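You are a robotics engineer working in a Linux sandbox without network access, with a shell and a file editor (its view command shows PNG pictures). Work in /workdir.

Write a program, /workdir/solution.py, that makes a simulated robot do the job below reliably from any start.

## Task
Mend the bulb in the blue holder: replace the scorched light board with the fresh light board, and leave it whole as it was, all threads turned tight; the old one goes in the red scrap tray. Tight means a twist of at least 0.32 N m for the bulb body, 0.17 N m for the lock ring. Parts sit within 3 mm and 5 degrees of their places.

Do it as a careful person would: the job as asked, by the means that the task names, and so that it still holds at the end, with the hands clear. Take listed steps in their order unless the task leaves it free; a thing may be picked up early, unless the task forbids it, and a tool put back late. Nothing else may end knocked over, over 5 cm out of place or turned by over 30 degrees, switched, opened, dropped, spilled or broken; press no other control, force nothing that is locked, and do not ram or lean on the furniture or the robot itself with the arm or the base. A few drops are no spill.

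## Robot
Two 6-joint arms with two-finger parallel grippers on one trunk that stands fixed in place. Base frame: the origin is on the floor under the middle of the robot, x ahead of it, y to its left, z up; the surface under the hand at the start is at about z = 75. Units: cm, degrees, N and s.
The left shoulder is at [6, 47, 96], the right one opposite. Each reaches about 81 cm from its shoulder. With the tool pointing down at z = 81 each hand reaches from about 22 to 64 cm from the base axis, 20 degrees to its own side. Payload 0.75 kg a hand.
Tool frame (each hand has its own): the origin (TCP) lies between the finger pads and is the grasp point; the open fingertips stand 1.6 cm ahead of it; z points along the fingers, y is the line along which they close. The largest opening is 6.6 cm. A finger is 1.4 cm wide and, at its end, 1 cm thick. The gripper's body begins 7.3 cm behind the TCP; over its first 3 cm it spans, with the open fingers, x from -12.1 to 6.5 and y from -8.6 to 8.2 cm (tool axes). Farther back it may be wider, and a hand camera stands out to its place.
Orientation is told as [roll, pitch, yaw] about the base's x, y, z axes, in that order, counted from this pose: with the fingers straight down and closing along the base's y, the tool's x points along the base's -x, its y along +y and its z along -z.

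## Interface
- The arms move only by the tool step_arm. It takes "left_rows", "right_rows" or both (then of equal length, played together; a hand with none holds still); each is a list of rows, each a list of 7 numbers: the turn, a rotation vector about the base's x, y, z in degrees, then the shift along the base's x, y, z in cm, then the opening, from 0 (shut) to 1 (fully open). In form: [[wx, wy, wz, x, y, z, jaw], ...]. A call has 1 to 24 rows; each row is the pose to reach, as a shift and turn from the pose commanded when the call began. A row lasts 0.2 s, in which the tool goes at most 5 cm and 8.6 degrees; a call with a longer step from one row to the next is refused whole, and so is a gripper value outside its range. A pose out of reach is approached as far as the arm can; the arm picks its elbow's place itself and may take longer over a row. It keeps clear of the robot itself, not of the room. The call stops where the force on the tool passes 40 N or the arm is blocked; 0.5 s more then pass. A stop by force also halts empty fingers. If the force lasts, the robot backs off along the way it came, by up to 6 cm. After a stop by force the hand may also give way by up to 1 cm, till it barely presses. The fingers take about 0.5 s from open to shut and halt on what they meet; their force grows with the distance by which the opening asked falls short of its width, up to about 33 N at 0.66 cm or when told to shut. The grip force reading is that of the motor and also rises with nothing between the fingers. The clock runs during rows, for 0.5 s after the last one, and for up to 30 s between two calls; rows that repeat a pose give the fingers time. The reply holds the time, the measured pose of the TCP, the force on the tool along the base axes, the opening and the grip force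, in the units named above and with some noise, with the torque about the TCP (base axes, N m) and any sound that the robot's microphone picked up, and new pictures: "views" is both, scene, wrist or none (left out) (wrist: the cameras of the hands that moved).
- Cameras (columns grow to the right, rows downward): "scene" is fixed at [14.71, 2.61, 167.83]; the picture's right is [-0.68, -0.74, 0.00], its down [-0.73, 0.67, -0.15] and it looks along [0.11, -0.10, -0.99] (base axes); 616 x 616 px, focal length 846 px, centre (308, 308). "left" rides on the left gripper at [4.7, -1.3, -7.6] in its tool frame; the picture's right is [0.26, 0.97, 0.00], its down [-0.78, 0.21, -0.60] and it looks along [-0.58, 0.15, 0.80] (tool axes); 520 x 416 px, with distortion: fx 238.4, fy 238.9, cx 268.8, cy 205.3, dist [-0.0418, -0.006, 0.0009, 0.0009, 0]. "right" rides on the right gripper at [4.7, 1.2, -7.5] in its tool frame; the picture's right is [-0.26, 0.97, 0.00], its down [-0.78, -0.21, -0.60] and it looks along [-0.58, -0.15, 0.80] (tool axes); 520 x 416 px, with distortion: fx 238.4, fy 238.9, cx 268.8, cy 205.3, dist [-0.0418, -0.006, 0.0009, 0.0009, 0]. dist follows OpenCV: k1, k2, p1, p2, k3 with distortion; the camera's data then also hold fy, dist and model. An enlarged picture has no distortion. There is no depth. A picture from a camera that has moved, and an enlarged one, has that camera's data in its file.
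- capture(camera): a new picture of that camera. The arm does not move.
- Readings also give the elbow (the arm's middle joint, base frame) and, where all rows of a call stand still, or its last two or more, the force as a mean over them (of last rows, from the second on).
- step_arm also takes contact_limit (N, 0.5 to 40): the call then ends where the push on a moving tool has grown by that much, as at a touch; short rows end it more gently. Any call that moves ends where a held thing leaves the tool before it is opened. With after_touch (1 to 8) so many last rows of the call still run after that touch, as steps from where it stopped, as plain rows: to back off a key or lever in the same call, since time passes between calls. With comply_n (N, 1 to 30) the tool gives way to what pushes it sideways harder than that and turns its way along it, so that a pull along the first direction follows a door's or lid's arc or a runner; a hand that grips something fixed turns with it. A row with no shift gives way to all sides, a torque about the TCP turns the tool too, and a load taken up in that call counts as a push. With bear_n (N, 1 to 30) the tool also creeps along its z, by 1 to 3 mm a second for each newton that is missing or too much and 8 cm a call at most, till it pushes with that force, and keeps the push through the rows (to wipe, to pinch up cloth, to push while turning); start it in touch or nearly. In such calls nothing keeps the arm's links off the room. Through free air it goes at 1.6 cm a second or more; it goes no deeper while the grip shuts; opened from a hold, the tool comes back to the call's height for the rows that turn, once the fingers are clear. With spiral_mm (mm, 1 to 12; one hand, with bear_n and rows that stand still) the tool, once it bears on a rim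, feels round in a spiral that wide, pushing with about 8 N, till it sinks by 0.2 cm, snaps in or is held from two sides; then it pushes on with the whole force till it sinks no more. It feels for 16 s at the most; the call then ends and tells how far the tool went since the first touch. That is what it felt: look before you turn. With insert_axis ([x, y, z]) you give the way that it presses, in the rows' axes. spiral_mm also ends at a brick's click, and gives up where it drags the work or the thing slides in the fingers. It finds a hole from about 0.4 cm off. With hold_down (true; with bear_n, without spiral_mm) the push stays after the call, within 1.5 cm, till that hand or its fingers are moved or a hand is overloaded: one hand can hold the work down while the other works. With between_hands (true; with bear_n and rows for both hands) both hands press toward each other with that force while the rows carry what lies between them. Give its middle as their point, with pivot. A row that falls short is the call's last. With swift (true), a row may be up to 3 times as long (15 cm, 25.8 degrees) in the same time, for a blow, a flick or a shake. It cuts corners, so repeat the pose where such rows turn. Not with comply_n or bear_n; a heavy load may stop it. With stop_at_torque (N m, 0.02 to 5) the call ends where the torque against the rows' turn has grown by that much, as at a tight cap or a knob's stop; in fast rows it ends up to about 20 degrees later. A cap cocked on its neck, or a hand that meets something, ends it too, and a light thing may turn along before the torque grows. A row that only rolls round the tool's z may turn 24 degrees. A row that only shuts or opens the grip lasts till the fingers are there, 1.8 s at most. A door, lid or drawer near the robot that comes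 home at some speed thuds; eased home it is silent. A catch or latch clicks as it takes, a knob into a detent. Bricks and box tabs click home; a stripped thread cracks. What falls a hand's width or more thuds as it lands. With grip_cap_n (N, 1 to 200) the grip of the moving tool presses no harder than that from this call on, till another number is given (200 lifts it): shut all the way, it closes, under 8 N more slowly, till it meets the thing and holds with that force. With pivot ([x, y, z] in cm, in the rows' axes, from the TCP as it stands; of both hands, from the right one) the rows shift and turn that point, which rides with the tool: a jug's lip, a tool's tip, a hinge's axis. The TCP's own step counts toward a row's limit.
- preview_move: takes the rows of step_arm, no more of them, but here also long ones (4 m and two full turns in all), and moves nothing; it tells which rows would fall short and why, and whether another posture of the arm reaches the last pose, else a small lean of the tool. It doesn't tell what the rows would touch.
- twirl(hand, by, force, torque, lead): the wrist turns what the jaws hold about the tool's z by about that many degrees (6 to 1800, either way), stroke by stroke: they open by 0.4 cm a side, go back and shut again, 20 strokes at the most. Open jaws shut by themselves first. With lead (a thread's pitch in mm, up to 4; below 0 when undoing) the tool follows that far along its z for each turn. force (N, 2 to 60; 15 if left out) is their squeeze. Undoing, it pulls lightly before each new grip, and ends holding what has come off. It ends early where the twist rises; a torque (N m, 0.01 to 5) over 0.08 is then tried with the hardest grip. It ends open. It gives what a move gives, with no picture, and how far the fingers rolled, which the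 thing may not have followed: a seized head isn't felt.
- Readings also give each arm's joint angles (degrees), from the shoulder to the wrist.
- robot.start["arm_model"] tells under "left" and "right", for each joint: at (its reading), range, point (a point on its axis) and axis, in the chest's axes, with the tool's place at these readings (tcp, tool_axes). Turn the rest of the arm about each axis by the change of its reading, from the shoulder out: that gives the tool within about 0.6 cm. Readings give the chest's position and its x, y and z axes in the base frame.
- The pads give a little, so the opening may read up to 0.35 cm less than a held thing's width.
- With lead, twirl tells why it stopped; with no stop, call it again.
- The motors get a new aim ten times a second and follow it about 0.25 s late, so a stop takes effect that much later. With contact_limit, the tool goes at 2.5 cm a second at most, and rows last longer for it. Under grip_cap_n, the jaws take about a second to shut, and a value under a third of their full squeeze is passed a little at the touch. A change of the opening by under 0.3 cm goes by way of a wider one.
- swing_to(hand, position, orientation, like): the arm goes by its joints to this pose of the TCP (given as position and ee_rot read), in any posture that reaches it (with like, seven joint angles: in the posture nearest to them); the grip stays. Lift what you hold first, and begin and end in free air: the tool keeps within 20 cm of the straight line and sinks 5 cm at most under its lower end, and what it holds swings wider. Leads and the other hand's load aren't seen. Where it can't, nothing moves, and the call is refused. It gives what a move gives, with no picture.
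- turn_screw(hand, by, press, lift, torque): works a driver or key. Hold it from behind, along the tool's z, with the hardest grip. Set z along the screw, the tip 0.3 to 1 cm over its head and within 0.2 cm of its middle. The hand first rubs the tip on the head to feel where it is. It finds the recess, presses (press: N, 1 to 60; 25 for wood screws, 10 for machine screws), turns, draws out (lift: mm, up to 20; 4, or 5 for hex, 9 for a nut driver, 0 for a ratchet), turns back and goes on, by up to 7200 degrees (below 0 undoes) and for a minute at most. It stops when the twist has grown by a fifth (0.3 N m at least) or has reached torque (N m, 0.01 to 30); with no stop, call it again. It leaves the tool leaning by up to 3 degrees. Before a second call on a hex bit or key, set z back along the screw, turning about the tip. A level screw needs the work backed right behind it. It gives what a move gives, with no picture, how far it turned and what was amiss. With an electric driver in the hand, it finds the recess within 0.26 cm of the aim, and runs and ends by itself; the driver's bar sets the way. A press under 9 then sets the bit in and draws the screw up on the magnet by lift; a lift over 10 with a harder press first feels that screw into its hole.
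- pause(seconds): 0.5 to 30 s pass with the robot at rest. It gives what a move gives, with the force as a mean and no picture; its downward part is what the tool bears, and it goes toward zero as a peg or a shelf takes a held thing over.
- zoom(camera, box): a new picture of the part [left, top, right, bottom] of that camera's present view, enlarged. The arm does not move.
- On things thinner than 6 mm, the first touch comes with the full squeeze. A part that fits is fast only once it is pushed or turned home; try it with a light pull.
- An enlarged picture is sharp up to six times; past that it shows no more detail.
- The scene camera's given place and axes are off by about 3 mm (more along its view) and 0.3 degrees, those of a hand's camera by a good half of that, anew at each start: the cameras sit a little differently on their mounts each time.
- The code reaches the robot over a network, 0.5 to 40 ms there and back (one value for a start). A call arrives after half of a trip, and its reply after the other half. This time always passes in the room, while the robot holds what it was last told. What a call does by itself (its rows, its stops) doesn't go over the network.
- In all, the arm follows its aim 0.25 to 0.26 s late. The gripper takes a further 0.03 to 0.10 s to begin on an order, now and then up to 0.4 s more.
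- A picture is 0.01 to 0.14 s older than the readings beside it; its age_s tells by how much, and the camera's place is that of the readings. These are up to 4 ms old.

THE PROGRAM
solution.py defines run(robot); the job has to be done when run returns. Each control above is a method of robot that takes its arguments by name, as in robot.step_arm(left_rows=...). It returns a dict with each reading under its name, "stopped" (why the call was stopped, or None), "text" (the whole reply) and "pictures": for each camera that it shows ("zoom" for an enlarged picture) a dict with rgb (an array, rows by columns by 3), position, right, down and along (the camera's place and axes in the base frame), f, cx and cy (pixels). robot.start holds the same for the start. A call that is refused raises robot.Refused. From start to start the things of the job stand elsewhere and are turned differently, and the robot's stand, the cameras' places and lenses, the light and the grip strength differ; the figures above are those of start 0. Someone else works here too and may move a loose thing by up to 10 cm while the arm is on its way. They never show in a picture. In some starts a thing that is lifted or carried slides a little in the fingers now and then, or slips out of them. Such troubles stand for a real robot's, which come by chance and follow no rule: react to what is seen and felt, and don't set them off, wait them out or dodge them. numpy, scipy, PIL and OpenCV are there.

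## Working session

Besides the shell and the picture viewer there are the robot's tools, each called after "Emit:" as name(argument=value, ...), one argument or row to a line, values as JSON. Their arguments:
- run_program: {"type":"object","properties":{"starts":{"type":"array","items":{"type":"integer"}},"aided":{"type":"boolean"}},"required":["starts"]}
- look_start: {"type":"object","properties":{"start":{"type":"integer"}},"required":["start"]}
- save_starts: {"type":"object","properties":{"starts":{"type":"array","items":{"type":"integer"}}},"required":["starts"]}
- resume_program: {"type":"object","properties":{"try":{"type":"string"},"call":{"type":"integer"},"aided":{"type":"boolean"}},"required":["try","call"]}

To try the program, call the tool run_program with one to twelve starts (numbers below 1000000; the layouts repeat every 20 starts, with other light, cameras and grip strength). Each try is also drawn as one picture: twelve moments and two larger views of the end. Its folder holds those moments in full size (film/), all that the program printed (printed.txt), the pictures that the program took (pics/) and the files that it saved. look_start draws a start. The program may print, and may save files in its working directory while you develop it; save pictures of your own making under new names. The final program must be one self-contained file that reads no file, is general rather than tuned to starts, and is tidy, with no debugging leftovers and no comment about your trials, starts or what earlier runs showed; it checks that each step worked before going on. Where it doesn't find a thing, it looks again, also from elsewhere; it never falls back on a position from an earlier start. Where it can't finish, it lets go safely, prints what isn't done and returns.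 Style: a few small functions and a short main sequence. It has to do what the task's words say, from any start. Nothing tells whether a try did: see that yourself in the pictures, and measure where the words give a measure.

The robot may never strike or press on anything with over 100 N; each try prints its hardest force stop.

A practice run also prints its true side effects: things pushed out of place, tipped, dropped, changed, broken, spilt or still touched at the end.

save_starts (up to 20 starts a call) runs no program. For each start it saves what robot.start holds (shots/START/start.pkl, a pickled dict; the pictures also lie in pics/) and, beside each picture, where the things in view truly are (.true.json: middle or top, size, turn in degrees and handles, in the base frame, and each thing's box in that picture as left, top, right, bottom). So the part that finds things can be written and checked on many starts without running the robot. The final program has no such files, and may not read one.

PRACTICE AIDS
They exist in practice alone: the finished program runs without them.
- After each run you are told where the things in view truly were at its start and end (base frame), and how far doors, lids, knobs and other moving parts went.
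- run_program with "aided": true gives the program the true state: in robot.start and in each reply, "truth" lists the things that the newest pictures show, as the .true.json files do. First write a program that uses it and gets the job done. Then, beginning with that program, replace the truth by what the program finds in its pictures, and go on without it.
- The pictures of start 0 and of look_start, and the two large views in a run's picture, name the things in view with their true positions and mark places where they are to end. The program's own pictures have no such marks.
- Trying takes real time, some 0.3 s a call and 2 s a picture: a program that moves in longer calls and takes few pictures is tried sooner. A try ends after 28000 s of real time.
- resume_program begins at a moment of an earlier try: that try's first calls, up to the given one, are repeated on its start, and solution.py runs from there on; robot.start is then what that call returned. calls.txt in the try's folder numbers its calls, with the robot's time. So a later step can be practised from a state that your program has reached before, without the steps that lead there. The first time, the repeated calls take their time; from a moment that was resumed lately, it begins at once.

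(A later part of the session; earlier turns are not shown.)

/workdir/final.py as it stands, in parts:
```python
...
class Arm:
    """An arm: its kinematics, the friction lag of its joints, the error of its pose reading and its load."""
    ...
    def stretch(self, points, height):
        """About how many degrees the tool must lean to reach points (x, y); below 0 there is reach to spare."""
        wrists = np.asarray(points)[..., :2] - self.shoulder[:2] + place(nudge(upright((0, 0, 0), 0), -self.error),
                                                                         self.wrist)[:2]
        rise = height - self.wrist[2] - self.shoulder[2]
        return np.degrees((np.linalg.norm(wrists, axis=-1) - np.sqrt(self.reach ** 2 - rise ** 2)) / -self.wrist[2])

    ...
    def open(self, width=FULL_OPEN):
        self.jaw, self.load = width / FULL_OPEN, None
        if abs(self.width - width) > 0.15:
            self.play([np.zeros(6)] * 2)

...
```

```bash
cd /workdir; cat src/p5_bench.py src/p6_job.py; cat dev/hooks.py; cat dev/mk.sh
```

```text
# ---------------------------------------------------------------- the bench

class Bench:
    """The arms and cameras, and what is known of the things on the bench."""

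    SIZE = (22, 36)          # how far from the holder things are sought, in x and y

    def __init__(self, robot):
        self.scene, self.arms = SceneCamera(robot), [Arm(robot, "left"), Arm(robot, "right")]
        self.holder, self.worker, self.busy = None, None, list(self.arms)
        self.places, self.clutter, self.top = {}, np.zeros((0, 2)), BULB_TOP

    def other(self, arm):
        return self.arms[arm is self.arms[0]]

    def rest(self, arm):
        if arm in self.busy:
            arm.travel(arm.over((27, np.sign(arm.shoulder[1]) * 41, 102), 0), self.top + 4)
            self.busy.remove(arm)

    def go(self, arm, goal):
        """Take one arm to a pose, over the bulb, with the other out of its way."""
        self.rest(self.other(arm))
        self.busy = [arm]
        arm.travel(goal, self.top + 4)

    def eyes(self):
        """The cameras that overlook the bench, one viewpoint after another."""
        loaded = [arm for arm in self.arms if arm.load]
        if not loaded:
            for arm in self.arms:
                self.rest(arm)
            if self.holder is not None:
                self.clutter = not_mat(self.scene.look(self.area()), self.holder, self.SIZE)
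        yield self.scene
        x, y = (38, 0) if self.holder is None else self.holder[:2, 3]
        for arm in loaded or self.arms:
            for twist in (0, 120, -120):
                self.go(arm, arm.over((x - 3, y + np.sign(arm.shoulder[1]) * 12, TABLE + 21), twist))
                yield arm

    def area(self):
        return sheet(self.holder[:2, 3], self.SIZE, TABLE, 4).reshape(-1, 3)

    def find_holder(self):
        for eye in self.eyes():
            grid = sheet((40, 0), (24, 32), RIM + 1.6)
            for point in round_things(eye.look(grid.reshape(-1, 3)), grid):
                view = eye.look(place(pose(point), block((-7, 7), (-7, 7), (-11, 3))))
                fits = [fit(view, WHOLE_BULB[::2], standing((*point[:2], RIM), yaw), (2, 2, 0.3, 1, 1, 15), 1.5)
                        for yaw in (0, 30, -30)]
                frame, shares = max(fits, key=lambda found: sum(found[1]))
                if min(shares) > 0.55:
                    self.holder = standing((*frame[:2, 3], RIM), heading(frame))
                    return
        raise Trouble("the bulb in its holder is nowhere to be seen")

    def where(self, part):
        """Where a loose part lies: as last seen, else as a search finds it."""
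        if part not in self.places:
            self.places[part] = self.search(part)
        return self.places[part]

    def search(self, part):
        for eye in self.eyes():
            for guess in candidates(eye.look(self.area()), part, self.holder[:2, 3], self.SIZE):
                frame = recognise(eye.look(around(guess, 8 if part is TRAY else 5)), part, guess)
                if frame is not None:
                    return frame
        raise Trouble(f"the {part.name} is nowhere to be seen")

    def spy(self, arm, part):
        """Look from close by at a part where it was last seen; its pose, or None if it has gone."""
        guess = self.places.pop(part)
        frame = recognise(arm.look(around(guess, 8 if part is TRAY else 4.8)), part, guess)
        if frame is not None:
            self.places[part] = frame
        return frame

    def clear_of(self, point):
        """The clutter without what stands at this point."""
        return self.clutter[np.linalg.norm(self.clutter - point[:2], axis=1) > 3.9]

    def best_yaw(self, arm, part, point):
        """The yaw at which the hand, at a part on the bench, keeps clearest of all else."""
        clutter = cKDTree(self.clear_of(point))
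        tips = block((-0.7, 0.7), np.outer((-1, 1), part.opening / 2 + np.array([0.8, 1.8])).ravel(), (TIP,))

        def merit(twist):
            tool = arm.within_reach(arm.over(point + (0, 0, part.grasp), twist))
            hand = place(tool, HAND)
            beside = np.linalg.norm(hand[:, :2] - self.holder[:2, 3], axis=1) - 3
            room = min(np.maximum(beside, hand[:, 2] - self.top).min(), hand[:, 0].min() - CHEST)
            room = min(room, 2) + min(clutter.query(place(tool, tips)[:, :2])[0].min(), 1.5)
            return room - 0.002 * abs(twist - arm.twist)

        return arm.bearing(point) + max(range(-150, 151, 10), key=merit)

    def free_spot(self, arms):
        """A bare place on the mat near the holder that these arms reach."""
        spots = sheet(self.holder[:2, 3], (9, 20), TABLE, 0.5).reshape(-1, 3)
        room = cKDTree(self.clutter).query(spots[:, :2])[0]
        distance = np.linalg.norm(spots[:, :2] - self.holder[:2, 3], axis=1)
        stretch = np.max([arm.stretch(spots, TABLE + 2) for arm in arms], axis=0)
        merit = (np.minimum(room, 4.8) - 0.12 * np.maximum(stretch + 1, 0) - 0.004 * stretch - 0.04 * distance
                 - 0.5 * np.maximum(11 - distance, 0) - 0.5 * np.maximum(CHEST + 9 - spots[:, 0], 0))
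        merit[(room < 3.3) | (stretch > 2 * MAX_LEAN)] = -np.inf
        if np.isinf(merit.max()):
            raise Trouble("there is no room on the mat to put a part down")
        return spots[merit.argmax()]

    def seat(self, part, yaw, rise=0.0):
        return standing(self.holder[:3, 3] + (0, 0, part.seat + rise), yaw)


# ---------------------------------------------------------------- calibrating the arms on the bulb

def calibrate(bench, arm):
    """Find the error of an arm's pose reading and its camera's true place from views of the bulb."""
    holder, mount, readings, cameras = bench.holder, arm.mount, [], []

    def misfit(errors):
        misses = [gap(nudge(reading, errors[:6]) @ nudge(mount, errors[6:]), camera) / np.repeat((0.03, 0.12), 3)
                  for reading, camera in zip(readings, cameras)]
        return np.r_[np.concatenate(misses), errors[6:] / 0.25]

    for twist in (0, 0, 140, 70, -70, -140):
        goal = arm.within_reach(arm.over(holder[:3, 3] + (0, 0, 8.5 if readings else 11), twist), 9)
        bench.go(arm, goal)
        view = arm.look(place(holder, np.r_[block((-6, 6), (-6, 6), (-8,)), lathe((4.2, 0), (3.7, 3))]))
        frame = holder if readings else fit(view, WHOLE_BULB[::2], holder, (1, 1, 0.7, 4, 4, 3), 3.5)[0]
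        frame, shares = fit(view, WHOLE_BULB, frame, (0.5, 0.5, 0.4, 2, 2, 2), 0.8)
        if min(shares[0], shares[2]) > 0.6:
            readings.append(arm.reading)
            cameras.append(holder @ np.linalg.inv(frame) @ view.camera)
            recent = slice(1 if len(readings) > 1 else 0, None)
            errors = least_squares(misfit, np.r_[arm.error, np.zeros(6)], loss="soft_l1").x
            arm.error, arm.mount = errors[:6], nudge(mount, errors[6:])
    if len(readings) < 3:
        raise Trouble(f"the {arm.side} hand's camera doesn't make out the bulb")


def feel_height(bench, arm):
    """Touch the top of the dome with shut fingers, to learn the camera's height over their tips."""
    touch = arm.over((*bench.holder[:2, 3], BULB_TOP + TIP), 0)
    bench.go(arm, lift(2) @ touch)
    arm.grip(None)
    arm.settle(lift(1) @ touch, 0.15)
    if arm.lower(lift(-0.9) @ touch):
        excess = arm.tool[2, 3] - touch[2, 3]
        arm.error[2] -= excess
        arm.mount[2, 3] -= excess
    arm.move(lift(2) @ touch)


# ---------------------------------------------------------------- moving parts about the bench

def fetch(bench, arm, part):
    """Pick a part up where it was last seen; tells whether it is in the hand."""
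    frame = bench.where(part)
    yaw = bench.best_yaw(arm, part, frame[:3, 3])

    def grasp(height):
        return upright(frame[:3, 3] + (0, 0, part.grasp + height), yaw)

    arm.open(part.opening)
    bench.go(arm, grasp(7))
    for height in (7, 2.2):
        arm.settle(grasp(height), 0.06 * height + 0.05)
        frame = bench.spy(arm, part)
        if frame is None:
            return False
    del bench.places[part]
    arm.settle(grasp(2))
    if arm.lower(grasp(0)) and arm.tool[2, 3] > grasp(0.6)[2, 3]:
        return False
    arm.settle(grasp(0), 0.15, 1)
    if arm.grip(part):
        bench.clutter = bench.clear_of(frame[:3, 3])
        arm.move(grasp(3), 1)
    if not arm.holds(part):
        arm.open(part.opening)
    return arm.holds(part)


def set_down(bench, arm, point, yaw):
    """Lower the load on to a point and let go; tells whether it came to rest there."""
    part = arm.load
    if not arm.check_load():
        return False
    goal = arm.carrying(standing(point, yaw))
    arm.settle(lift(4.6) @ goal, 0.3)
    if not arm.lower(lift(-1.0) @ goal) or not arm.holds(part) or arm.tool[2, 3] > goal[2, 3] + 0.9:
        return False
    bench.places[part] = pose((*(arm.tool @ arm.held)[:2, 3], point[2]))
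    arm.open(part.opening)
    arm.move(lift(4) @ arm.tool, 1)
    return True


def park(bench, arm, arms):
    """Put an arm's load down on the mat, within reach of these arms."""
    part = arm.load
    for _ in range(TRIES):
        spot = bench.free_spot(arms)
        yaw = bench.best_yaw(arm, part, spot)
        bench.clutter = np.vstack([bench.clutter, (spot + lathe((1.5, 0), (3, 0)))[:, :2]])
        bench.go(arm, arm.carrying(standing(spot + (0, 0, 5.5), yaw)))
        if set_down(bench, arm, spot, yaw) or not arm.holds(part):
            return
    raise Trouble(f"the {part.name} can't be put down")


def pick_up(bench, arm, part):
    """Get a part into this hand, by way of the other one if it lies too far off."""
    other = bench.other(arm)
    for _ in range(2 * TRIES):
        if arm.holds(part):
            return
        if other.holds(part):
            park(bench, other, bench.arms)
        mine, theirs = (hand.stretch(bench.where(part)[:2, 3], TABLE + 2) for hand in (arm, other))
        fetch(bench, other if mine > max(theirs, 2 * MAX_LEAN) else arm, part)
    raise Trouble(f"the {part.name} can't be picked up")


# ---------------------------------------------------------------- working on the bulb

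def on_bulb(bench, part):
    """Look at the bulb from above: the pose of the part on it, or None if it isn't there."""
    arm = bench.worker
    arm.open()
    bench.go(arm, arm.over((*bench.holder[:2, 3], bench.top + 4), np.clip(arm.twist, -150, 150)))
    seat = bench.seat(part, 0)
    frame, shares = fit(arm.look(around(seat)), part.model, seat, (0.15, 0.15, 0.15, 1.5, 1.5, 0.01), 0.4)
    return frame if min(shares) > 0.45 else None


def seated(bench, part):
    frame = on_bulb(bench, part)
    return frame is not None and length(gap(bench.seat(part, 0), frame)[:3]) < 0.25 and tilt(frame) < 4


def take_hold(bench, part, twist, rise=0.0, force=20):
    """Grip a part that sits on the bulb, with the hand's axis on the bulb's."""
    arm = bench.worker
    grasp = arm.over(bench.holder[:3, 3] + (0, 0, part.seat + part.grasp + rise), twist)
    arm.open(part.opening)
    if length(arm.way_to(grasp)[:3]) > 1:
        bench.go(arm, lift(bench.top + 4 - grasp[2, 3]) @ grasp)
        arm.settle(lift(2) @ grasp, 0.15)
    elif abs(arm.twist - twist) > 10:
        arm.roll(arm.twist - twist)
    arm.settle(grasp, 0.08, 1)
    return arm.grip(part, force)


def pull_free(arm, part):
    """Pull gently upward; tells whether the part came along."""
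    goal = lift(1.2) @ arm.tool
    for _ in range(3):
        if arm.move(goal, 0.1, contact_limit=14):
            return arm.holds(part)
        if arm.sense("ft_force")[2] < -13:
            break
    return False


def unscrew(bench):
    """Turn the ring back, stroke by stroke, until it comes off; tells whether it did."""
    arm = bench.worker
    for stroke in range(5):
        rise = min(THREAD, stroke * PITCH * 0.9)
        if not take_hold(bench, RING, -160, rise, 30):
            return False
        arm.roll(-20, pace=4)
        arm.roll(-300, PITCH * 0.9, 15)
        if pull_free(arm, RING):
            return True
    return False


def take_off(bench, part):
    """Take a part off the bulb; it ends in the worker's hand unless it slips on the way."""
    arm = bench.worker
    for _ in range(TRIES):
        if part is RING:
            unscrew(bench)
        elif take_hold(bench, part, np.clip(arm.twist, -120, 120)):
            pull_free(arm, part)
        if arm.holds(part):
            arm.move(lift(POST_TOP + 4 - arm.tool[2, 3]) @ arm.tool, 1)
        if arm.holds(part) or on_bulb(bench, part) is None:
            bench.top = RIM if part is OLD else POST_TOP
            return
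    raise Trouble(f"the {part.name} doesn't come off")


def put_aside(bench, part):
    take_off(bench, part)
    if bench.worker.holds(part):
        park(bench, bench.worker, [bench.worker])


def in_tray(bench):
    offset = place(np.linalg.inv(bench.where(TRAY)), bench.where(OLD)[:3, 3])
    return abs(offset[0]) < 3 and abs(offset[1]) < 2


def scrap(bench):
    """Lay the scorched board in the tray."""
    for _ in range(TRIES):
        point = bench.where(TRAY)[:3, 3]
        arm = min(bench.arms, key=lambda hand: max(hand.stretch(point, TABLE + 3), MAX_LEAN) - hand.holds(OLD))
        pick_up(bench, arm, OLD)
        yaw = bench.best_yaw(arm, OLD, point)
        bench.go(arm, arm.carrying(standing(point + (0, 0, 10), yaw)))
        tray = bench.spy(arm, TRAY)
        if tray is not None and set_down(bench, arm, tray[:3, 3] + (0, 0, TRAY_FLOOR), yaw):
            bench.spy(arm, OLD)
        if not arm.holds(OLD) and in_tray(bench):
            return
    raise Trouble("the scorched board isn't in the tray")


def offer(bench, part, rise, twist):
    """Bring a part to just over the bulb, on its axis; tells whether it is still in the hand."""
    arm = bench.worker
    pick_up(bench, arm, part)
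    yaw = arm.bearing(bench.holder[:3, 3]) + twist
    bench.go(arm, arm.carrying(bench.seat(part, yaw, bench.top + 1.7 - RIM - part.seat)))
    for height in (rise + 1.2, rise):
        if not arm.check_load():
            return None
        arm.settle(arm.carrying(bench.seat(part, yaw, height)), 0.06 if height == rise else 0.15, 1)
    return yaw if arm.holds(part) else None


def press_in(bench, part, clearance):
    """Press a part on to the bulb till it snaps home."""
    arm = bench.worker
    for _ in range(TRIES):
        yaw = offer(bench, part, clearance, 0)
        arm.sounds = ""
        for depth in (0.1, 0.2, 0.3) if yaw is not None else ():
            arm.shift((0, 0, (bench.seat(part, yaw, -depth) - arm.tool @ arm.held)[2, 3]), 0.12, contact_limit=20)
            if "snap" in arm.sounds or arm.sense("ft_force")[2] > 20:
                break
        if "snap" in arm.sounds:
            bench.top = BULB_TOP if part is DOME else POST_TOP
            if seated(bench, part):
                return
        elif arm.holds(part):
            arm.shift((0, 0, 1.5), 0.5)
    raise Trouble(f"the {part.name} doesn't snap home")


def tighten(bench):
    """Turn the ring on until the twist is reached; tells how many degrees that took, None if it never is."""
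    arm, turned = bench.worker, 0.0
    for _ in range(4):
        if not take_hold(bench, RING, 160, max(0.0, THREAD - PITCH * turned / 360), 200):
            return None
        arm.shift((0, 0, -0.08))
        start = arm.twist
        arm.roll(10, pace=5)
        drag = np.clip(arm.sense("moment")[2], 0, 0.15)
        arm.roll(arm.twist + 130, -PITCH * 0.8, 12, stop_at_torque=0.15)
        while arm.twist > -165 and arm.sense("moment")[2] > drag + 0.06:
            arm.roll(3)
            if arm.sense("moment")[2] > drag + TIGHT:
                return turned + start - arm.twist
        turned += start - arm.twist
    return None


def screw_on(bench):
    """Start the ring on its thread and turn it tight."""
    arm = bench.worker
    for _ in range(TRIES):
        yaw = offer(bench, RING, THREAD + 0.5, 150)
        if yaw is None:
            continue
        arm.shift((0, 0, (bench.seat(RING, yaw, THREAD - 0.15) - arm.tool @ arm.held)[2, 3]), 0.12, contact_limit=12)
        arm.roll(30, -0.05, 6)
        turned = tighten(bench)
        if turned is not None and seated(bench, RING):
            return
        take_off(bench, RING)
    raise Trouble("the lock ring doesn't go on tight")


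def prepare(bench):
    """Find the things, choose the arm that works on the bulb and calibrate both."""
    bench.find_holder()
    fresh = bench.where(FRESH)
    bench.where(TRAY)
    for arm in bench.arms:
        calibrate(bench, arm)
    bench.worker = min(bench.arms, key=lambda arm: max(arm.stretch(bench.holder[:2, 3], RIM + 4), -3)
                       + 0.5 * (arm.stretch(fresh[:2, 3], TABLE + 2) > MAX_LEAN))
    feel_height(bench, bench.worker)


def let_go(bench):
    """Put down whatever is held and take both hands clear."""
    for arm in bench.arms:
        if arm.load:
            arm.open()
        bench.rest(arm)


def run(robot):
    bench = Bench(robot)
    steps = [("find the things", lambda: prepare(bench)),
             ("pull the dome off", lambda: put_aside(bench, DOME)),
             ("unscrew the ring", lambda: put_aside(bench, RING)),
             ("pull the scorched board up", lambda: take_off(bench, OLD)),
             ("lay it in the scrap tray", lambda: scrap(bench)),
             ("press the fresh board in", lambda: press_in(bench, FRESH, 0.8)),
             ("screw the ring tight", lambda: screw_on(bench)),
             ("press the dome on", lambda: press_in(bench, DOME, 0.7))]
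    for done, (_, step) in enumerate(steps):
        try:
            step()
        except (Trouble, robot.Refused) as trouble:
            print(f"Stopped: {trouble}. Not done: {'; '.join(name for name, _ in steps[done:])}.")
            break
    let_go(bench)

# ======== DEV HOOKS
import pickle, sys, traceback
np.set_printoptions(precision=2, suppress=True, linewidth=200)
LOG=[]; G={'depth':0,'t':0,'n':0,'truth':{}}
def say(*a): print('%3d %5.0f '%(G['n'],G['t'])+' '*G['depth']+' '.join(str(x) for x in a))
def short(x):
    if isinstance(x,np.ndarray) and x.shape==(4,4): return '%s t%.1f'%(x[:3,3],tilt(x))
    if isinstance(x,Part): return x.name
    if isinstance(x,Arm): return x.side
    if isinstance(x,(float,np.floating)): return '%.2f'%x
    if isinstance(x,(Bench,View,SceneCamera)): return ''
    if isinstance(x,(list,tuple)): return '['+' '.join(short(y) for y in x)+']'
    return str(x)
def truth(part):
    k={'dome':'milky dome','lock ring':'lock ring','scorched board':'scorched light board','fresh board':'fresh light board','scrap tray':'red scrap tray'}[part.name]
    t=G['truth'].get(k); h={'dome':2.1,'lock ring':.7,'scrap tray':1.1}.get(part.name,1.08)
    return '' if not t else 'TRUE %s t%s y%s (%d)'%(np.array(t['centre'])-(0,0,h),t['tilt'],t['yaw'],t['n']-G['n'])
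def state(a): return 'tool %s tw%.0f F%s Mz%.2f w%.2f'%(short(a.tool),a.twist,a.sense('ft_force'),a.sense('moment')[2],a.width)
def trace(owner,name,after=None,enter=True):
    f=owner[name] if isinstance(owner,dict) else getattr(owner,name)
    def g(*a,**k):
        if enter: say('>',name,*[short(x) for x in a]); G['depth']+=1
        try: r=f(*a,**k)
        finally: G['depth']-=enter
        if after or r is not None: say('<',name,*([] if enter else [short(x) for x in a[:2]]),'=',short(r),after(r,*a,**k) if after else '')
        return r
    owner.__setitem__(name,g) if isinstance(owner,dict) else setattr(owner,name,g)
class Spy:
    def __init__(s,r): s.r=r; s.start=r.start; s.Refused=r.Refused
    def __getattr__(s,n):
        def f(**k):
            try: r=getattr(s.r,n)(**k)
            except s.Refused as e: say('REFUSED',n,e); raise
            G['n']+=1; G['t']=r.get('t',G['t'])
            for t in r.get('truth',[]):
                if 'centre' in t: G['truth'][t['name']]=dict(t,n=G['n'])
            if r.get('heard'): say('HEARD',r['heard'])
            if r.get('stopped') and 'as much as was asked' not in r['stopped']: say('STOP',r['stopped'][:150])
            if 'short' in r['text']: say('TEXT',[l for l in r['text'].split('\n') if 'short' in l][0][:200])
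            return r
        return f
_fit=fit
def fit(view,model,guess,spread,reach):
    f,s=_fit(view,model,guess,spread,reach); G['shares']=np.array(s); G['fit']=f
    who=sys._getframe(1).f_code.co_name
    LOG.append(dict(n=G['n'],who=who,png=cv2.imencode('.png',view.rgb)[1] if not LOG or LOG[-1]['n']!=G['n'] else None,blind=np.packbits(view.blind),camera=view.camera.copy(),focal=view.focal,centre=view.centre,guess=guess,spread=spread,reach=reach,fit=f,shares=s,
        model=next((p.name for p in (DOME,RING,FRESH,TRAY) if p.model is model),'bulb%d'%len(model)),truth={k:v for k,v in G['truth'].items() if v['n']==G['n']}))
    if who=='calibrate': say('cal fit',gap(guess,f),np.array(s))
    return f,s
D=globals()
for n in 'prepare take_off scrap press_in screw_on park pick_up fetch set_down unscrew tighten offer'.split():
    if n in D: trace(D,n)
trace(D,'calibrate',lambda r,b,a:'error %s mount %s'%(a.error,gap(np.linalg.inv(a.home)@View(a.robot.start['pictures'][a.side]).camera,a.mount)))
trace(D,'feel_height',lambda r,b,a:'error %s'%a.error)
trace(D,'recognise',lambda r,v,p,g:'fit %s %s %s'%(short(G['fit']),G['shares'],truth(p)),False)
trace(D,'on_bulb',lambda r,b,p:'fit %s %s %s'%(gap(b.seat(p,0),G['fit']),G['shares'],truth(p)),False)
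trace(D,'take_hold',lambda r,b,p,*a,**k:state(b.worker)+' '+truth(p),False)
trace(D,'pull_free',lambda r,a,p:state(a)+' '+truth(p),False)
trace(Bench,'find_holder',lambda r,b:short(b.holder)+' yaw %.1f'%heading(b.holder))
trace(Bench,'search')
trace(Bench,'free_spot',lambda r,b,arms:'room %.1f stretch %s'%(cKDTree(b.clutter).query(r[:2])[0],[round(float(a.stretch(r,77)),1) for a in arms]),False)
trace(Arm,'check_load',lambda r,a:('held %s %s -> %s %s'%(gap(a.load.in_hand,G['fit']),G['shares'],short(a.tool@a.held),truth(a.load))) if r else '',False)
trace(Arm,'lower',lambda r,a,g,*x:state(a),False)
_shift=Arm.shift
def shift(a,step,pace=3.0,**o):
    r=_shift(a,step,pace,**o)
    if len(step)==3: say('push',short(step),state(a),truth(a.load) if a.load else '')
    return r
Arm.shift=shift
_roll=Arm.roll
def roll(a,angle,*x,**o):
    r=_roll(a,angle,*x,**o)
    if a.load is RING and a.tool[2,3]<87.5: say('roll %.0f'%angle,state(a),'aimtilt %.1f'%np.degrees(np.arccos(min(1,a.aim[:,2]@a.reading[:3,2]))),truth(RING),G['truth'].get('bulb body',{}).get('yaw',''))
    return r
Arm.roll=roll
_run=run
def run(robot):
    try: _run(Spy(robot))
    except Exception: traceback.print_exc(file=sys.stdout)
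    pickle.dump(LOG,open('log.pkl','wb'))
    say('END'); print(' '*1400)
cd /workdir; cat src/p*.py > final.py; cat final.py dev/hooks.py > solution.py; python3 -c "import ast;ast.parse(open('solution.py').read())"
```

```bash
cd /workdir; ls runs; cut -c1-230 runs/017_start0/printed.txt | grep -v '^\s*$' | head -150
```

```text
002_start0
003_start0
004_start0
005_start0
005_start1
006_start1
007_start1
008_start0
009_start0
010_start0
011_start0
012_start0
013_start0
014_start0
015_start0
016_start0
017_start0
  0     0 > prepare 
  0     0  > find_holder 
  7     7  < find_holder = None [36.15 -5.18 84.4 ] t0.0 yaw -0.1
  7     7  > search  fresh board
 10     7   < recognise  fresh board = [ 33.23 -19.    75.28] t0.3 fit [ 33.23 -19.    75.28] t0.3 [0.91 1.  ] TRUE [ 33.1  -18.3   75.02] t0 y46.0 (0)
 10     7  < search = [ 33.23 -19.    75.28] t0.3 
 10     7  > search  scrap tray
 13     7   < recognise  scrap tray = [39.31 10.55 75.75] t1.3 fit [39.31 10.55 75.75] t1.3 [0.86] TRUE [39.3 11.3 75. ] t0 y-108.0 (0)
 13     7  < search = [39.31 10.55 75.75] t1.3 
 13     7  > calibrate  left
 15    13   cal fit [-0.07  2.24 -0.95  4.28  0.76  1.87] [0.37 0.99]
 15    13   cal fit [-0.03  0.    0.   -0.07 -0.27  0.02] [0.99 0.98 0.99]
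 17    14   cal fit [ 0.43 -0.59  1.02 -1.41 -1.03 -0.02] [0.98 0.91 0.99]
 20    17   cal fit [ 0.22  0.22  0.44 -0.28 -0.48 -0.08] [0.93 1.   0.98]
 24    20   cal fit [ 0.14 -0.08  0.05 -0.14 -0.36  0.04] [0.98 1.   0.98]
 27    23   cal fit [-0.03 -0.12  0.05 -0.2   0.13 -0.03] [0.97 1.   0.97]
 30    25   cal fit [ 0.05 -0.03  0.04  0.    0.04  0.02] [0.96 1.   0.98]
 30    25  < calibrate = None error [-0.28 -1.17  0.29 -2.92  0.4  -1.85] mount [ 0.06  0.06  0.24 -0.01  0.16 -0.  ]
 30    25  > calibrate  right
 34    34   cal fit [-1.32  0.77  0.14  3.03  5.95 -1.38] [0.99 0.98]
 34    34   cal fit [ 0.   -0.    0.    0.01 -0.02 -0.  ] [0.99 1.   0.98]
 36    36   cal fit [ 0.03  0.13  0.21  0.32 -0.13 -0.01] [0.99 1.   0.98]
 39    38   cal fit [-0.52  0.53  0.16  0.2   0.26 -0.  ] [0.97 1.   0.98]
 42    41   cal fit [-0.04  0.07  0.04  0.03 -0.01 -0.  ] [0.99 1.   0.98]
 45    44   cal fit [ 0.03 -0.05 -0.    0.14 -0.13  0.09] [0.99 1.   0.98]
 48    46   cal fit [ 0.02 -0.02  0.04  0.1  -0.1  -0.11] [1.   1.   0.98]
 48    46  < calibrate = None error [ 0.22 -0.09 -0.27 -3.33 -5.84  1.46] mount [ 0.11 -0.16 -0.01  0.    0.04  0.05]
 48    46  > feel_height  right
 56    58   < lower right [36.15 -5.18 89.35] t0.0 = True tool [36.09 -5.14 90.52] t0.2 tw2 F[4.1 4.4 5.8] Mz-0.02 w0.00
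 57    59  < feel_height = None error [ 0.22 -0.09 -0.54 -3.33 -5.84  1.46]
 57    59 > take_off  dome
 63    66  < take_hold  dome = True tool [36.15 -5.18 86.21] t0.1 tw5 F[4.  4.9 8.7] Mz-0.01 w5.76 TRUE [36.  -4.5 84.5] t0 y-90.0 (0)
 64    69  HEARD pop
 64    69  < pull_free right dome = True tool [36.24 -5.14 87.23] t0.2 tw5 F[ 1.2  1.1 -3.1] Mz0.00 w5.76 TRUE [36.1 -4.4 85.5] t0 y-90.0 (0)
 65    70 > park  right [right]
 65    70  < free_spot  [right] = [ 28.15 -13.18  75.  ] room 5.0 stretch [-56.5]
 68    74  > set_down  right [ 28.15 -13.18  75.  ] -3.23
 69    74   < check_load right = True held [-0.14 -0.02 -0.19  0.14  1.89 -0.  ] [0.87] -> [ 28.18 -13.46  80.68] t2.0 TRUE [ 28.  -13.   80.7] t1 y-147.0 (0)
 74    84   < lower right [ 27.96 -13.15  75.65] t1.9 = True tool [ 28.15 -13.01  76.6 ] t2.2 tw-54 F[-1.  -0.1  1.7] Mz0.03 w5.76
 76    86  < set_down = True 
 76    86 > take_off  lock ring
 76    86  > unscrew 
 83    95   < take_hold  lock ring = True tool [36.2  -5.17 86.16] t0.1 tw-157 F[-2.2 -3.5  2.2] Mz0.01 w5.02 
 84    96   roll -20 tool [36.24 -5.18 86.17] t0.2 tw-138 F[1.5 1.2 5.5] Mz-0.20 w5.06 aimtilt 1.0  -90.0
 85   101   roll -300 tool [36.16 -5.16 86.21] t0.5 tw163 F[-2.4 -2.2  2.6] Mz-0.05 w5.05 aimtilt 0.8  -90.0
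 88   109   < pull_free right lock ring = False tool [36.14 -5.16 86.2 ] t0.5 tw163 F[ 0.6  1.2 -0.8] Mz-0.03 w5.05 
 95   118   < take_hold  lock ring = True tool [36.19 -5.11 86.6 ] t0.2 tw-157 F[ 2.6  3.3 -1.8] Mz0.00 w5.04 
 96   120   roll -20 tool [36.2 -5.1 86.6] t0.4 tw-138 F[ 4.6  4.8 -0.1] Mz-0.08 w5.04 aimtilt 3.8  -90.0
 97   124   roll -300 tool [36.16 -5.14 86.95] t0.9 tw163 F[ -5.2  -6.6 -13.1] Mz-0.11 w5.06 aimtilt 3.8  -90.0
 98   127   STOP stopped in row 13 (right hand): the held thing left the tool; the commanded pose is now the measured one
 99   129   < pull_free right lock ring = False tool [36.16 -5.17 87.79] t0.8 tw163 F[6.7 9.3 2.7] Mz0.05 w0.00 
108   140   < take_hold  lock ring = True tool [36.2  -5.16 86.56] t0.1 tw-157 F[-4.2 -4.7  0.9] Mz-0.01 w5.07 
109   142   roll -20 tool [36.23 -5.16 86.57] t0.3 tw-137 F[-4.7 -5.2  1.3] Mz-0.06 w5.07 aimtilt 0.8  -90.0
110   146   roll -300 tool [36.17 -5.08 86.62] t0.8 tw162 F[-0.4 -1.1  4.8] Mz-0.05 w5.08 aimtilt 0.2  -90.0
111   150   < pull_free right lock ring = True tool [36.16 -5.11 87.59] t0.6 tw162 F[ 1.7  2.  -3.7] Mz-0.03 w5.08 
111   150  < unscrew = True 
112   151 > park  right [right]
112   151  < free_spot  [right] = [28.15  2.32 75.  ] room 5.0 stretch [-18.4]
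115   155  > set_down  right [28.15  2.32 75.  ] 135.81
116   155   < check_load right = True held [-0.   -0.04  0.15 -1.09 -1.19 -0.  ] [0.54 0.61] -> [28.33  2.16 80.4 ] t1.6 TRUE [28.   2.7 80.3] t2 y66.0 (0)
121   165   < lower right [28.06  2.29 76.15] t1.6 = True tool [28.14  2.71 77.29] t2.3 tw73 F[2.6 5.3 3.5] Mz0.06 w5.07
123   167  < set_down = True 
123   167 > take_off  scorched board
130   175  HEARD pop
130   175  < take_hold  scorched board = True tool [36.16 -5.23 85.89] t0.2 tw76 F[2.  2.8 2. ] Mz0.02 w1.14 
131   178  < pull_free right scorched board = True tool [36.21 -5.2  87.08] t0.2 tw75 F[ 1.1  1.1 -4.1] Mz-0.01 w1.14 
132   180 > scrap 
132   180  > pick_up  left scorched board
132   180   > park  right [left right]
132   180    < free_spot  [left right] = [28.15 10.32 75.  ] room 5.0 stretch [-50.1, 2.4]
134   183    > set_down  right [28.15 10.32 75.  ] 118.87
135   183     < check_load right = True held [-0.04 -0.03 -0.26 -0.21  1.38  0.  ] [0.59 1.  ] -> [28.5  10.34 80.85] t3.3 TRUE [28.   11.   80.62] t6 y-100.0 (0)
140   189     < lower right [28.16 10.24 75.89] t1.4 = True tool [28.21 10.57 80.26] t3.8 tw52 F[ -5.3 -11.3   1.3] Mz-0.01 w1.14
140   189    < set_down = False 
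140   189    < free_spot  [left right] = [45.15  0.82 75.  ] room 4.3 stretch [0.7, 5.4]
144   195    > set_down  right [45.15  0.82 75.  ] -9.31
145   195     < check_load right = True held [-0.03  0.01 -0.31  0.57  2.51  0.01] [0.71 0.91] -> [45.07  0.98 79.1 ] t4.0 TRUE [44.6   1.6  79.02] t5 y132.0 (0)
152   203     < lower right [45.04  0.81 75.83] t2.6 = True tool [44.9   1.08 80.3 ] t6.8 tw-60 F[-1.5 -2.7  0.1] Mz0.00 w1.14
152   203    < set_down = False 
152   203    < free_spot  [left right] = [27.65 -5.68 75.  ] room 4.5 stretch [-9.8, -39.3]
154   205    TEXT right hand out of reach, approached as far as the arm can: row 2 (row 2: the arm is stretched; short by 0.2 cm and 4.0 degrees)
156   208    > set_down  right [27.65 -5.68 75.  ] -27.66
157   208     < check_load right = True held [-0.03  0.01 -0.33  1.05  3.03  0.02] [0.71 0.88] -> [27.62 -5.88 80.78] t0.8 TRUE [27.3  -5.3  80.72] t2 y117.0 (0)
162   218     < lower right [27.52 -5.65 75.81] t3.2 = True tool [27.72 -5.28 76.93] t3.8 tw-88 F[-1.5 -1.2  0.6] Mz-0.04 w1.14
164   220    < set_down = True 
164   220   > fetch  left scorched board
172   233    < recognise  scorched board = [27.71 -5.17 75.03] t0.2 fit [27.71 -5.17 75.03] t0.2 [0.98 1.  ] TRUE [27.4  -4.6  75.02] t0 y119.0 (0)
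176   236    < recognise  scorched board = None fit [27.69 -5.16 75.02] t0.3 [0.87 0.99] TRUE [27.4  -4.6  75.02] t0 y119.0 (0)
176   236   < fetch = False 
176   236   > search  scorched board
182   242    < recognise  scorched board = [27.51 -5.29 75.37] t0.2 fit [27.51 -5.29 75.37] t0.2 [0.95 1.  ] TRUE [27.4  -4.6  75.02] t0 y119.0 (0)
182   242   < search = [27.51 -5.29 75.37] t0.2 
182   242   > fetch  left scorched board
186   248    < recognise  scorched board = [27.72 -5.17 75.03] t0.3 fit [27.72 -5.17 75.03] t0.3 [0.98 1.  ] TRUE [27.4  -4.6  75.02] t0 y119.0 (0)
188   250    < recognise  scorched board = None fit [27.71 -5.14 74.98] t0.3 [0.92 0.99] TRUE [27.4  -4.6  75.02] t0 y119.0 (0)
188   250   < fetch = False 
188   250   > search  scorched board
194   256    < recognise  scorched board = [27.51 -5.29 75.37] t0.2 fit [27.51 -5.29 75.37] t0.2 [0.93 1.  ] TRUE [27.4  -4.6  75.02] t0 y119.0 (0)
194   256   < search = [27.51 -5.29 75.37] t0.2 
194   256   > fetch  left scorched board
198   262    < recognise  scorched board = [27.73 -5.2  75.03] t0.2 fit [27.73 -5.2  75.03] t0.2 [0.94 1.  ] TRUE [27.4  -4.6  75.02] t0 y119.0 (0)
202   264    < recognise  scorched board = None fit [27.7  -5.19 75.05] t0.3 [0.92 0.97] TRUE [27.4  -4.6  75.02] t0 y119.0 (0)
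202   264   < fetch = False 
202   264   > search  scorched board
208   271    < recognise  scorched board = None fit [30.57  8.76 75.48] t0.3 [0.  0.6] TRUE [27.4  -4.6  75.02] t0 y119.0 (-1)
209   271    < recognise  scorched board = None fit [ 28.52 -13.91  75.03] t0.0 [0.   0.26] TRUE [27.4  -4.6  75.02] t0 y119.0 (0)
210   271    < recognise  scorched board = [27.51 -5.28 75.41] t0.2 fit [27.51 -5.28 75.41] t0.2 [0.95 0.92] TRUE [27.4  -4.6  75.02] t0 y119.0 (0)
210   271   < search = [27.51 -5.28 75.41] t0.2 
210   271   > fetch  left scorched board
214   277    < recognise  scorched board = [27.74 -5.17 75.06] t0.2 fit [27.74 -5.17 75.06] t0.2 [0.94 0.98] TRUE [27.4  -4.6  75.02] t0 y119.0 (0)
216   278    < recognise  scorched board = None fit [27.72 -5.16 75.04] t0.3 [0.98 0.94] TRUE [27.4  -4.6  75.02] t0 y119.0 (0)
216   278   < fetch = False 
216   278   > search  scorched board
222   284    < recognise  scorched board = None fit [30.57  8.76 75.48] t0.3 [0.  0.6] TRUE [27.4  -4.6  75.02] t0 y119.0 (-1)
223   284    < recognise  scorched board = None fit [ 28.52 -13.91  75.02] t0.1 [0.   0.27] TRUE [27.4  -4.6  75.02] t0 y119.0 (0)
224   284    < recognise  scorched board = [27.51 -5.28 75.41] t0.2 fit [27.51 -5.28 75.41] t0.2 [0.95 0.92] TRUE [27.4  -4.6  75.02] t0 y119.0 (0)
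224   284   < search = [27.51 -5.28 75.41] t0.2 
224   284   > fetch  left scorched board
228   290    < recognise  scorched board = [27.73 -5.18 75.08] t0.2 fit [27.73 -5.18 75.08] t0.2 [0.92 0.98] TRUE [27.4  -4.6  75.02] t0 y119.0 (0)
231   292    < recognise  scorched board = None fit [27.69 -5.16 75.06] t0.3 [0.87 0.92] TRUE [27.4  -4.6  75.02] t0 y119.0 (0)
231   292   < fetch = False 
231   292   > search  scorched board
237   299    < recognise  scorched board = None fit [ 28.52 -13.91  75.02] t0.1 [0.   0.27] TRUE [27.4  -4.6  75.02] t0 y119.0 (0)
238   299    < recognise  scorched board = None fit [30.57  8.76 75.47] t0.3 [0.   0.59] TRUE [27.4  -4.6  75.02] t0 y119.0 (-1)
239   299    < recognise  scorched board = [27.51 -5.28 75.42] t0.2 fit [27.51 -5.28 75.42] t0.2 [0.95 0.92] TRUE [27.4  -4.6  75.02] t0 y119.0 (0)
239   299   < search = [27.51 -5.28 75.42] t0.2 
239   299   > fetch  left scorched board
243   305    < recognise  scorched board = [27.72 -5.19 75.06] t0.2 fit [27.72 -5.19 75.06] t0.2 [0.94 0.99] TRUE [27.4  -4.6  75.02] t0 y119.0 (0)
245   306    < recognise  scorched board = None fit [27.7  -5.19 75.04] t0.3 [0.89 0.93] TRUE [27.4  -4.6  75.02] t0 y119.0 (0)
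245   306   < fetch = False 
245   306   > search  scorched board
251   312    < recognise  scorched board = None fit [ 28.52 -13.91  75.02] t0.1 [0.   0.27] TRUE [27.4  -4.6  75.02] t0 y119.0 (0)
252   312    < recognise  scorched board = None fit [30.57  8.76 75.47] t0.3 [0.   0.59] TRUE [27.4  -4.6  75.02] t0 y119.0 (-1)
253   312    < recognise  scorched board = [27.51 -5.28 75.41] t0.2 fit [27.51 -5.28 75.41] t0.2 [0.95 0.92] TRUE [27.4  -4.6  75.02] t0 y119.0 (0)
253   312   < search = [27.51 -5.28 75.41] t0.2 
253   312   > fetch  left scorched board
257   319    < recognise  scorched board = [27.72 -5.15 75.02] t0.2 fit [27.72 -5.15 75.02] t0.2 [0.96 0.97] TRUE [27.4  -4.6  75.02] t0 y119.0 (0)
259   320    < recognise  scorched board = None fit [27.7  -5.15 75.06] t0.2 [0.91 0.93] TRUE [27.4  -4.6  75.02] t0 y119.0 (0)
259   320   < fetch = False 
259   320   > search  scorched board
265   326    < recognise  scorched board = None fit [30.57  8.76 75.48] t0.2 [0.   0.59] TRUE [27.4  -4.6  75.02] t0 y119.0 (-1)
266   326    < recognise  scorched board = None fit [ 28.52 -13.91  75.03] t0.1 [0.   0.26] TRUE [27.4  -4.6  75.02] t0 y119.0 (0)
267   326    < recognise  scorched board = [27.51 -5.28 75.42] t0.2 fit [27.51 -5.28 75.42] t0.2 [0.95 0.92] TRUE [27.4  -4.6  75.02] t0 y119.0 (0)
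267   326   < search = [27.51 -5.28 75.42] t0.2 
267   326   > fetch  left scorched board
271   332    < recognise  scorched board = [27.75 -5.18 75.04] t0.2 fit [27.75 -5.18 75.04] t0.2 [0.94 0.99] TRUE [27.4  -4.6  75.02] t0 y119.0 (0)
274   334    < recognise  scorched board = None fit [27.71 -5.16 75.04] t0.3 [0.98 0.94] TRUE [27.4  -4.6  75.02] t0 y119.0 (0)
274   334   < fetch = False 
274   334   > search  scorched board
280   341    < recognise  scorched board = None fit [30.57  8.76 75.48] t0.3 [0.  0.6] TRUE [27.4  -4.6  75.02] t0 y119.0 (-1)
```

View /workdir/start0/pics/000_scene.png

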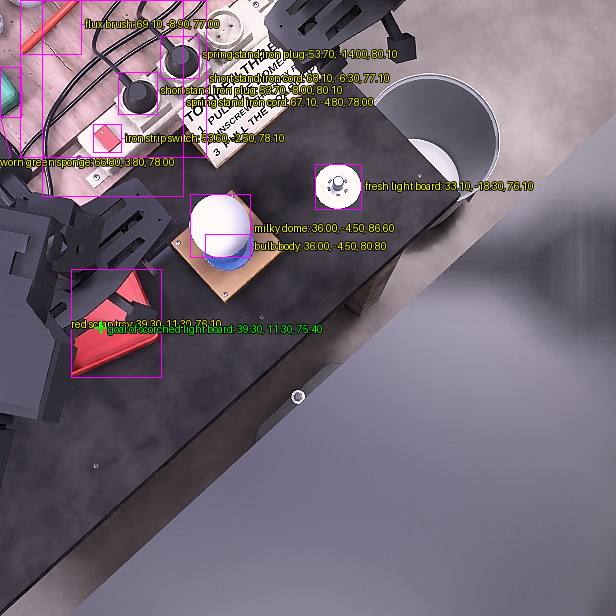

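```bash
cd /workdir; sed -n 66,78p runs/017_start0/calls.txt | cut -c1-200; sed -n 135,142p runs/017_start0/calls.txt | cut -c1-200; cat > dev/reach.py <<'E'
import sys,pickle,json,glob
sys.path.insert(0,'/workdir')
exec(open('/workdir/final.py').read())
class R: pass
for s in range(20):
    r=R(); r.start=pickle.load(open(f'/workdir/shots/{s}/start.pkl','rb'))
    T={}
    for f in glob.glob(f'/workdir/shots/{s}/**/*.true.json',recursive=True):
        d=json.load(open(f)); d=d if isinstance(d,list) else d.get('things',d)
        for t in d:
            if 'centre' in t: T[t['name']]=np.array(t['centre'])
    arms=[Arm(r,'left'),Arm(r,'right')]
    out=[]
    for n,h in (('bulb body',88.4),('fresh light board',77.2),('red scrap tray',77.6)):
        out.append('%s %s L%4.0f R%4.0f'%(n[:5],np.round(T[n][:2]),*[a.stretch(T[n][:2],h) for a in arms]) if n in T else 'none')
    print(s,' | '.join(out), np.round(arms[0].shoulder,1))
E
python3 dev/reach.py
```

```text
66 71.5 s step_arm
67 72.8 s step_arm
68 73.9 s step_arm
69 73.9 s zoom
70 74.7 s step_arm
71 79.7 s step_arm
72 81.0 s step_arm
73 82.3 s step_arm
74 83.6 s step_arm
75 84.5 s step_arm
76 85.8 s step_arm
77 86.8 s step_arm
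78 88.1 s step_arm
135 182.7 s zoom
136 183.6 s step_arm
137 184.6 s step_arm
138 185.5 s step_arm
139 186.7 s step_arm
140 188.8 s step_arm
141 190.2 s step_arm
142 192.1 s step_arm
0 bulb  [36. -4.] L   2 R -20 | fresh [ 33. -18.] L  30 R -60 | red s [39. 11.] L -33 R  20 [ 6. 47. 96.]
1 bulb  [36.  0.] L -10 R  -8 | fresh [29. -9.] L   1 R -45 | red s [32. 12.] L -48 R  13 [ 6. 47. 96.]
2 bulb  [41.  0.] L  -2 R  -0 | fresh [35. 13.] L -44 R  18 | red s [49. 16.] L -20 R  47 [ 6. 47. 96.]
3 bulb  [31. -4.] L  -5 R -28 | fresh [ 34. -14.] L  19 R -50 | red s [36. 10.] L -37 R  11 [ 6. 47. 96.]
4 bulb  [36.  0.] L -11 R  -8 | fresh [ 35. -11.] L  13 R -39 | red s [31. 15.] L -58 R  20 [ 6. 47. 96.]
5 bulb  [36. -4.] L   2 R -20 | fresh [ 36. -15.] L  24 R -47 | red s [35. 15.] L -48 R  23 [ 6. 47. 96.]
6 none | fresh [ 46. -20.] L  51 R -36 | red s [44. 12.] L -24 R  27 [ 6. 47. 96.]
7 none | fresh [ 47. -19.] L  49 R -30 | red s [43. 12.] L -27 R  27 [ 6. 47. 96.]
8 bulb  [ 36. -10.] L  14 R -31 | fresh [45. -9.] L  23 R -18 | red s [37.  3.] L -18 R  -6 [ 6. 47. 96.]
9 bulb  [36.  0.] L -10 R  -8 | fresh [ 32. -14.] L  18 R -53 | red s [43. 16.] L -36 R  37 [ 6. 47. 96.]
10 bulb  [31. -4.] L  -5 R -28 | fresh [ 28. -15.] L  17 R -62 | red s [28. 10.] L -51 R   4 [ 6. 47. 96.]
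11 bulb  [ 46. -10.] L  29 R -12 | fresh [ 44. -22.] L  53 R -43 | red s [43.  4.] L -11 R   7 [ 6. 47. 96.]
12 bulb  [ 31. -10.] L   8 R -40 | fresh [ 30. -22.] L  37 R -74 | red s [38.  3.] L -17 R  -2 [ 6. 47. 96.]
13 bulb  [31. -4.] L  -5 R -28 | fresh [ 28. -21.] L  31 R -75 | red s [28. 10.] L -48 R   2 [ 6. 47. 96.]
14 bulb  [ 31. -10.] L   8 R -40 | fresh [ 24. -24.] L  38 R -90 | red s [34.  4.] L -24 R  -6 [ 6. 47. 96.]
15 bulb  [36.  0.] L -11 R  -8 | fresh [ 36. -10.] L  12 R -37 | red s [42. 17.] L -37 R  38 [ 6. 47. 96.]
16 bulb  [ 41. -10.] L  21 R -22 | fresh [ 42. -21.] L  48 R -44 | red s [41.  5.] L -15 R   6 [ 6. 47. 96.]
17 bulb  [31. -4.] L  -5 R -28 | fresh [ 32. -19.] L  31 R -63 | red s [38.  9.] L -31 R  12 [ 6. 47. 96.]
18 bulb  [41.  6.] L -13 R  12 | fresh [ 39. -12.] L  21 R -36 | red s [37. 24.] L -62 R  48 [ 6. 47. 96.]
19 bulb  [36.  6.] L -22 R   4 | fresh [27. 10.] L -50 R   0 | red s [34. 23.] L -66 R  45 [ 6. 47. 96.]
```

```bash
cd /workdir; cat > solution.py <<'E'
import numpy as np
np.set_printoptions(precision=2,suppress=True,linewidth=200)
def run(robot):
    def show(tag,r):
        t=[x for x in r.get('truth',[]) if x['name']=='scorched light board']
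        print(tag,r['t'],r['right_position'],r['right_ee_rot'],r['right_ft_force'],r['right_gripper_width'],r['stopped'],r.get('heard'),t and (t[0]['centre'],t[0]['tilt']))
    z=[0,0,0,0,0,0,0]
    show('start',robot.start)
    r=robot.step_arm(right_rows=[[0,0,0,0,0,-1.5,0],[0,0,0,0,0,-3,0]],views='wrist'); show('down',r)
    for k in range(3):
        r=robot.step_arm(right_rows=[z]*4,bear_n=3,views='wrist'); show('bear',r); print(r['text'][:900] if k==0 else '')
    r=robot.step_arm(right_rows=[z]*2,views='wrist'); show('zero',r)
    r=robot.step_arm(right_rows=[z]*10,bear_n=10,views='wrist'); show('bear10',r)
    r=robot.step_arm(right_rows=[z]*2,views='wrist'); show('zero',r)
    r=robot.step_arm(right_rows=[[0,0,0,0,0,1,0]]*2,views='wrist'); show('up1',r)
E
```

```text
(no output)
```

Emit:
resume_program(
  try="017_start0",
  call=136,
  aided=true,
)

```text
start 0: the program ran to its end; ended at 193 s after 8 calls; force stops 0; side effects: mend old is still touched; picture: runs/018_start0/film.png
truly, at the start (base frame, cm): bulb body middle [36.0, -4.5, 80.8], turned -90.0 degrees; fresh light board middle [33.1, -18.3, 76.1], turned 46.0 degrees; milky dome middle [36.0, -4.5, 86.6], turned -90.0 degrees; red scrap tray top [39.3, 11.3, 75.4], turned -108.0 degrees; red scrap tray middle [39.3, 11.3, 76.1], turned -108.0 degrees; spring stand iron plug middle [53.7, -14.0, 80.1], turned 90.0 degrees; iron strip switch middle [53.6, -2.5, 78.1], turned to -12.0 degrees (shut -12.0, open 12.0); short stand iron plug middle [53.7, -8.0, 80.1], turned 90.0 degrees; empty bulb housing middle [60.1, 22.8, 76.9], turned 71.0 degrees; worn green sponge middle [66.8, 3.8, 78.0]; spring stand iron cord middle [67.1, -4.8, 78.0]; teal sponge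 middle [69.7, 11.4, 78.3]; short stand iron cord middle [68.1, -6.3, 77.1]; bottle cap middle [76.6, 10.8, 91.3], turned -90.0 degrees; spare led board middle [72.0, -0.1, 79.3], turned -93.0 degrees; flux brush middle [69.1, -8.9, 77.0], turned -85.0 degrees
truly, at the end (base frame, cm): bulb body middle [36.0, -4.5, 80.8], turned -90.0 degrees; fresh light board middle [33.1, -18.3, 76.1], turned 46.0 degrees; lock ring middle [27.6, 3.5, 75.7], turned 61.0 degrees; milky dome middle [27.9, -12.5, 77.1], turned -146.0 degrees; scorched light board middle [27.9, 11.8, 79.9], turned -99.0 degrees; red scrap tray top [39.3, 11.3, 75.4], turned -108.0 degrees; red scrap tray middle [39.3, 11.3, 76.1], turned -108.0 degrees; iron strip switch middle [53.6, -2.5, 78.1], turned to -12.0 degrees (shut -12.0, open 12.0); short stand iron plug middle [53.7, -8.0, 80.1], turned 90.0 degrees; empty bulb housing middle [60.1, 22.8, 76.9], turned 71.0 degrees; spring stand iron plug middle [53.7, -14.0, 80.1], turned 90.0 degrees; tweezers middle [52.9, 47.2, 75.5], turned 76.0 degrees; tweezer leaf middle [53.2, 45.9, 75.4], turned to -0.0 degrees (shut 0.0, open 4.0); worn green sponge middle [66.8, 3.8, 78.0]; teal sponge middle [69.7, 11.4, 78.3]; desoldering pump middle [65.6, 32.5, 76.3], turned -173.0 degrees
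truly, parts that move: iron strip switch turns from -12 (shut) to 12 (open) degrees: -12 at the start, -12 to -12 on the way, -12 at the end; tweezer leaf turns from 0 (shut) to 4 (open) degrees: -0 at the start, -0 to -0 on the way, -0 at the end
start 182.8 [27.97, 10.67, 83.32] [1.2, -8.9, 118.4] [-1.3, -2.7, 2.5] 1.13 None None []
down 183.8 [28.17, 11.01, 81.82] [0.6, -9.7, 118.5] [-3.5, -8.8, 6.1] 1.13 None None ([27.9, 11.7, 80.3], 7)
bear 185.1 [28.09, 10.84, 81.24] [1.1, -9.3, 118.4] [-8.9, -17.4, 4.2] 1.13 None None ([27.8, 11.5, 79.8], 6)
t: 185.1
left_position: [26.93, 42.13, 103.83]
left_ee_rot: [2.7, -1.7, -14.1]
left_ft_force: [0.8, -0.9, -0.2]
left_mean force: [-0.12, -0.21, 0.03]
left_moment: [0.03, -0.01, -0.03]
left_gripper_width: 6.61
left_gripper_force: 0.1
left_joint angles: [15.7, -28.4, 0.0, 121.2, -2.8, 85.7, 1.8]
left_elbow: [-2.71, 49.51, 125.19]
right_position: [28.09, 10.84, 81.24]
right_ee_rot: [1.1, -9.3, 118.4]
right_ft_force: [-8.9, -17.4, 4.2]
right_mean force: [-6.56, -14.92, 4.89]
right_moment: [0.15, -0.07, -0.03]
right_gripper_width: 1.13
right_gripper_force: 19.7
right_joint angles: [66.5, 69.0, 0.0, 21.4, 7.9, 84.7, -52.4]
right_elbow: [17.97, -19.03, 101.14]
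right joints allow a turn about the tool's z of: [220.0, -120.0]
chest position: [-0.0, 0.0, 95.99]
chest axes: [[1.0, 0.0, 0.0], [0.0, 1.0, 0.0], [0.0, 0.0, 1.0]]
bear 186.4 [28.04, 10.71, 81.06] [1.4, -9.0, 118.4] [-1.6, -3.6, 3.0] 1.13 None None ([27.8, 11.4, 79.5], 6)

bear 187.7 [28.03, 10.72, 80.99] [1.3, -9.0, 118.4] [-1.3, -5.0, 4.6] 1.13 None None ([27.8, 11.4, 79.5], 6)

zero 188.6 [28.03, 10.71, 80.97] [1.4, -9.0, 118.4] [-1.3, -4.5, 4.8] 1.13 None None ([27.8, 11.4, 79.5], 6)
bear10 190.8 [28.05, 10.72, 79.52] [1.3, -9.1, 118.2] [-8.2, -18.9, 5.1] 1.13 None None ([27.8, 11.4, 78.0], 6)
zero 191.7 [28.05, 10.73, 79.54] [1.2, -9.1, 118.2] [-7.1, -18.8, 4.9] 1.13 None None ([27.8, 11.4, 78.0], 6)
up1 192.6 [28.19, 11.09, 81.34] [0.4, -9.7, 118.6] [-4.9, -12.3, 7.0] 1.13 None None ([27.9, 11.8, 79.9], 7)
```

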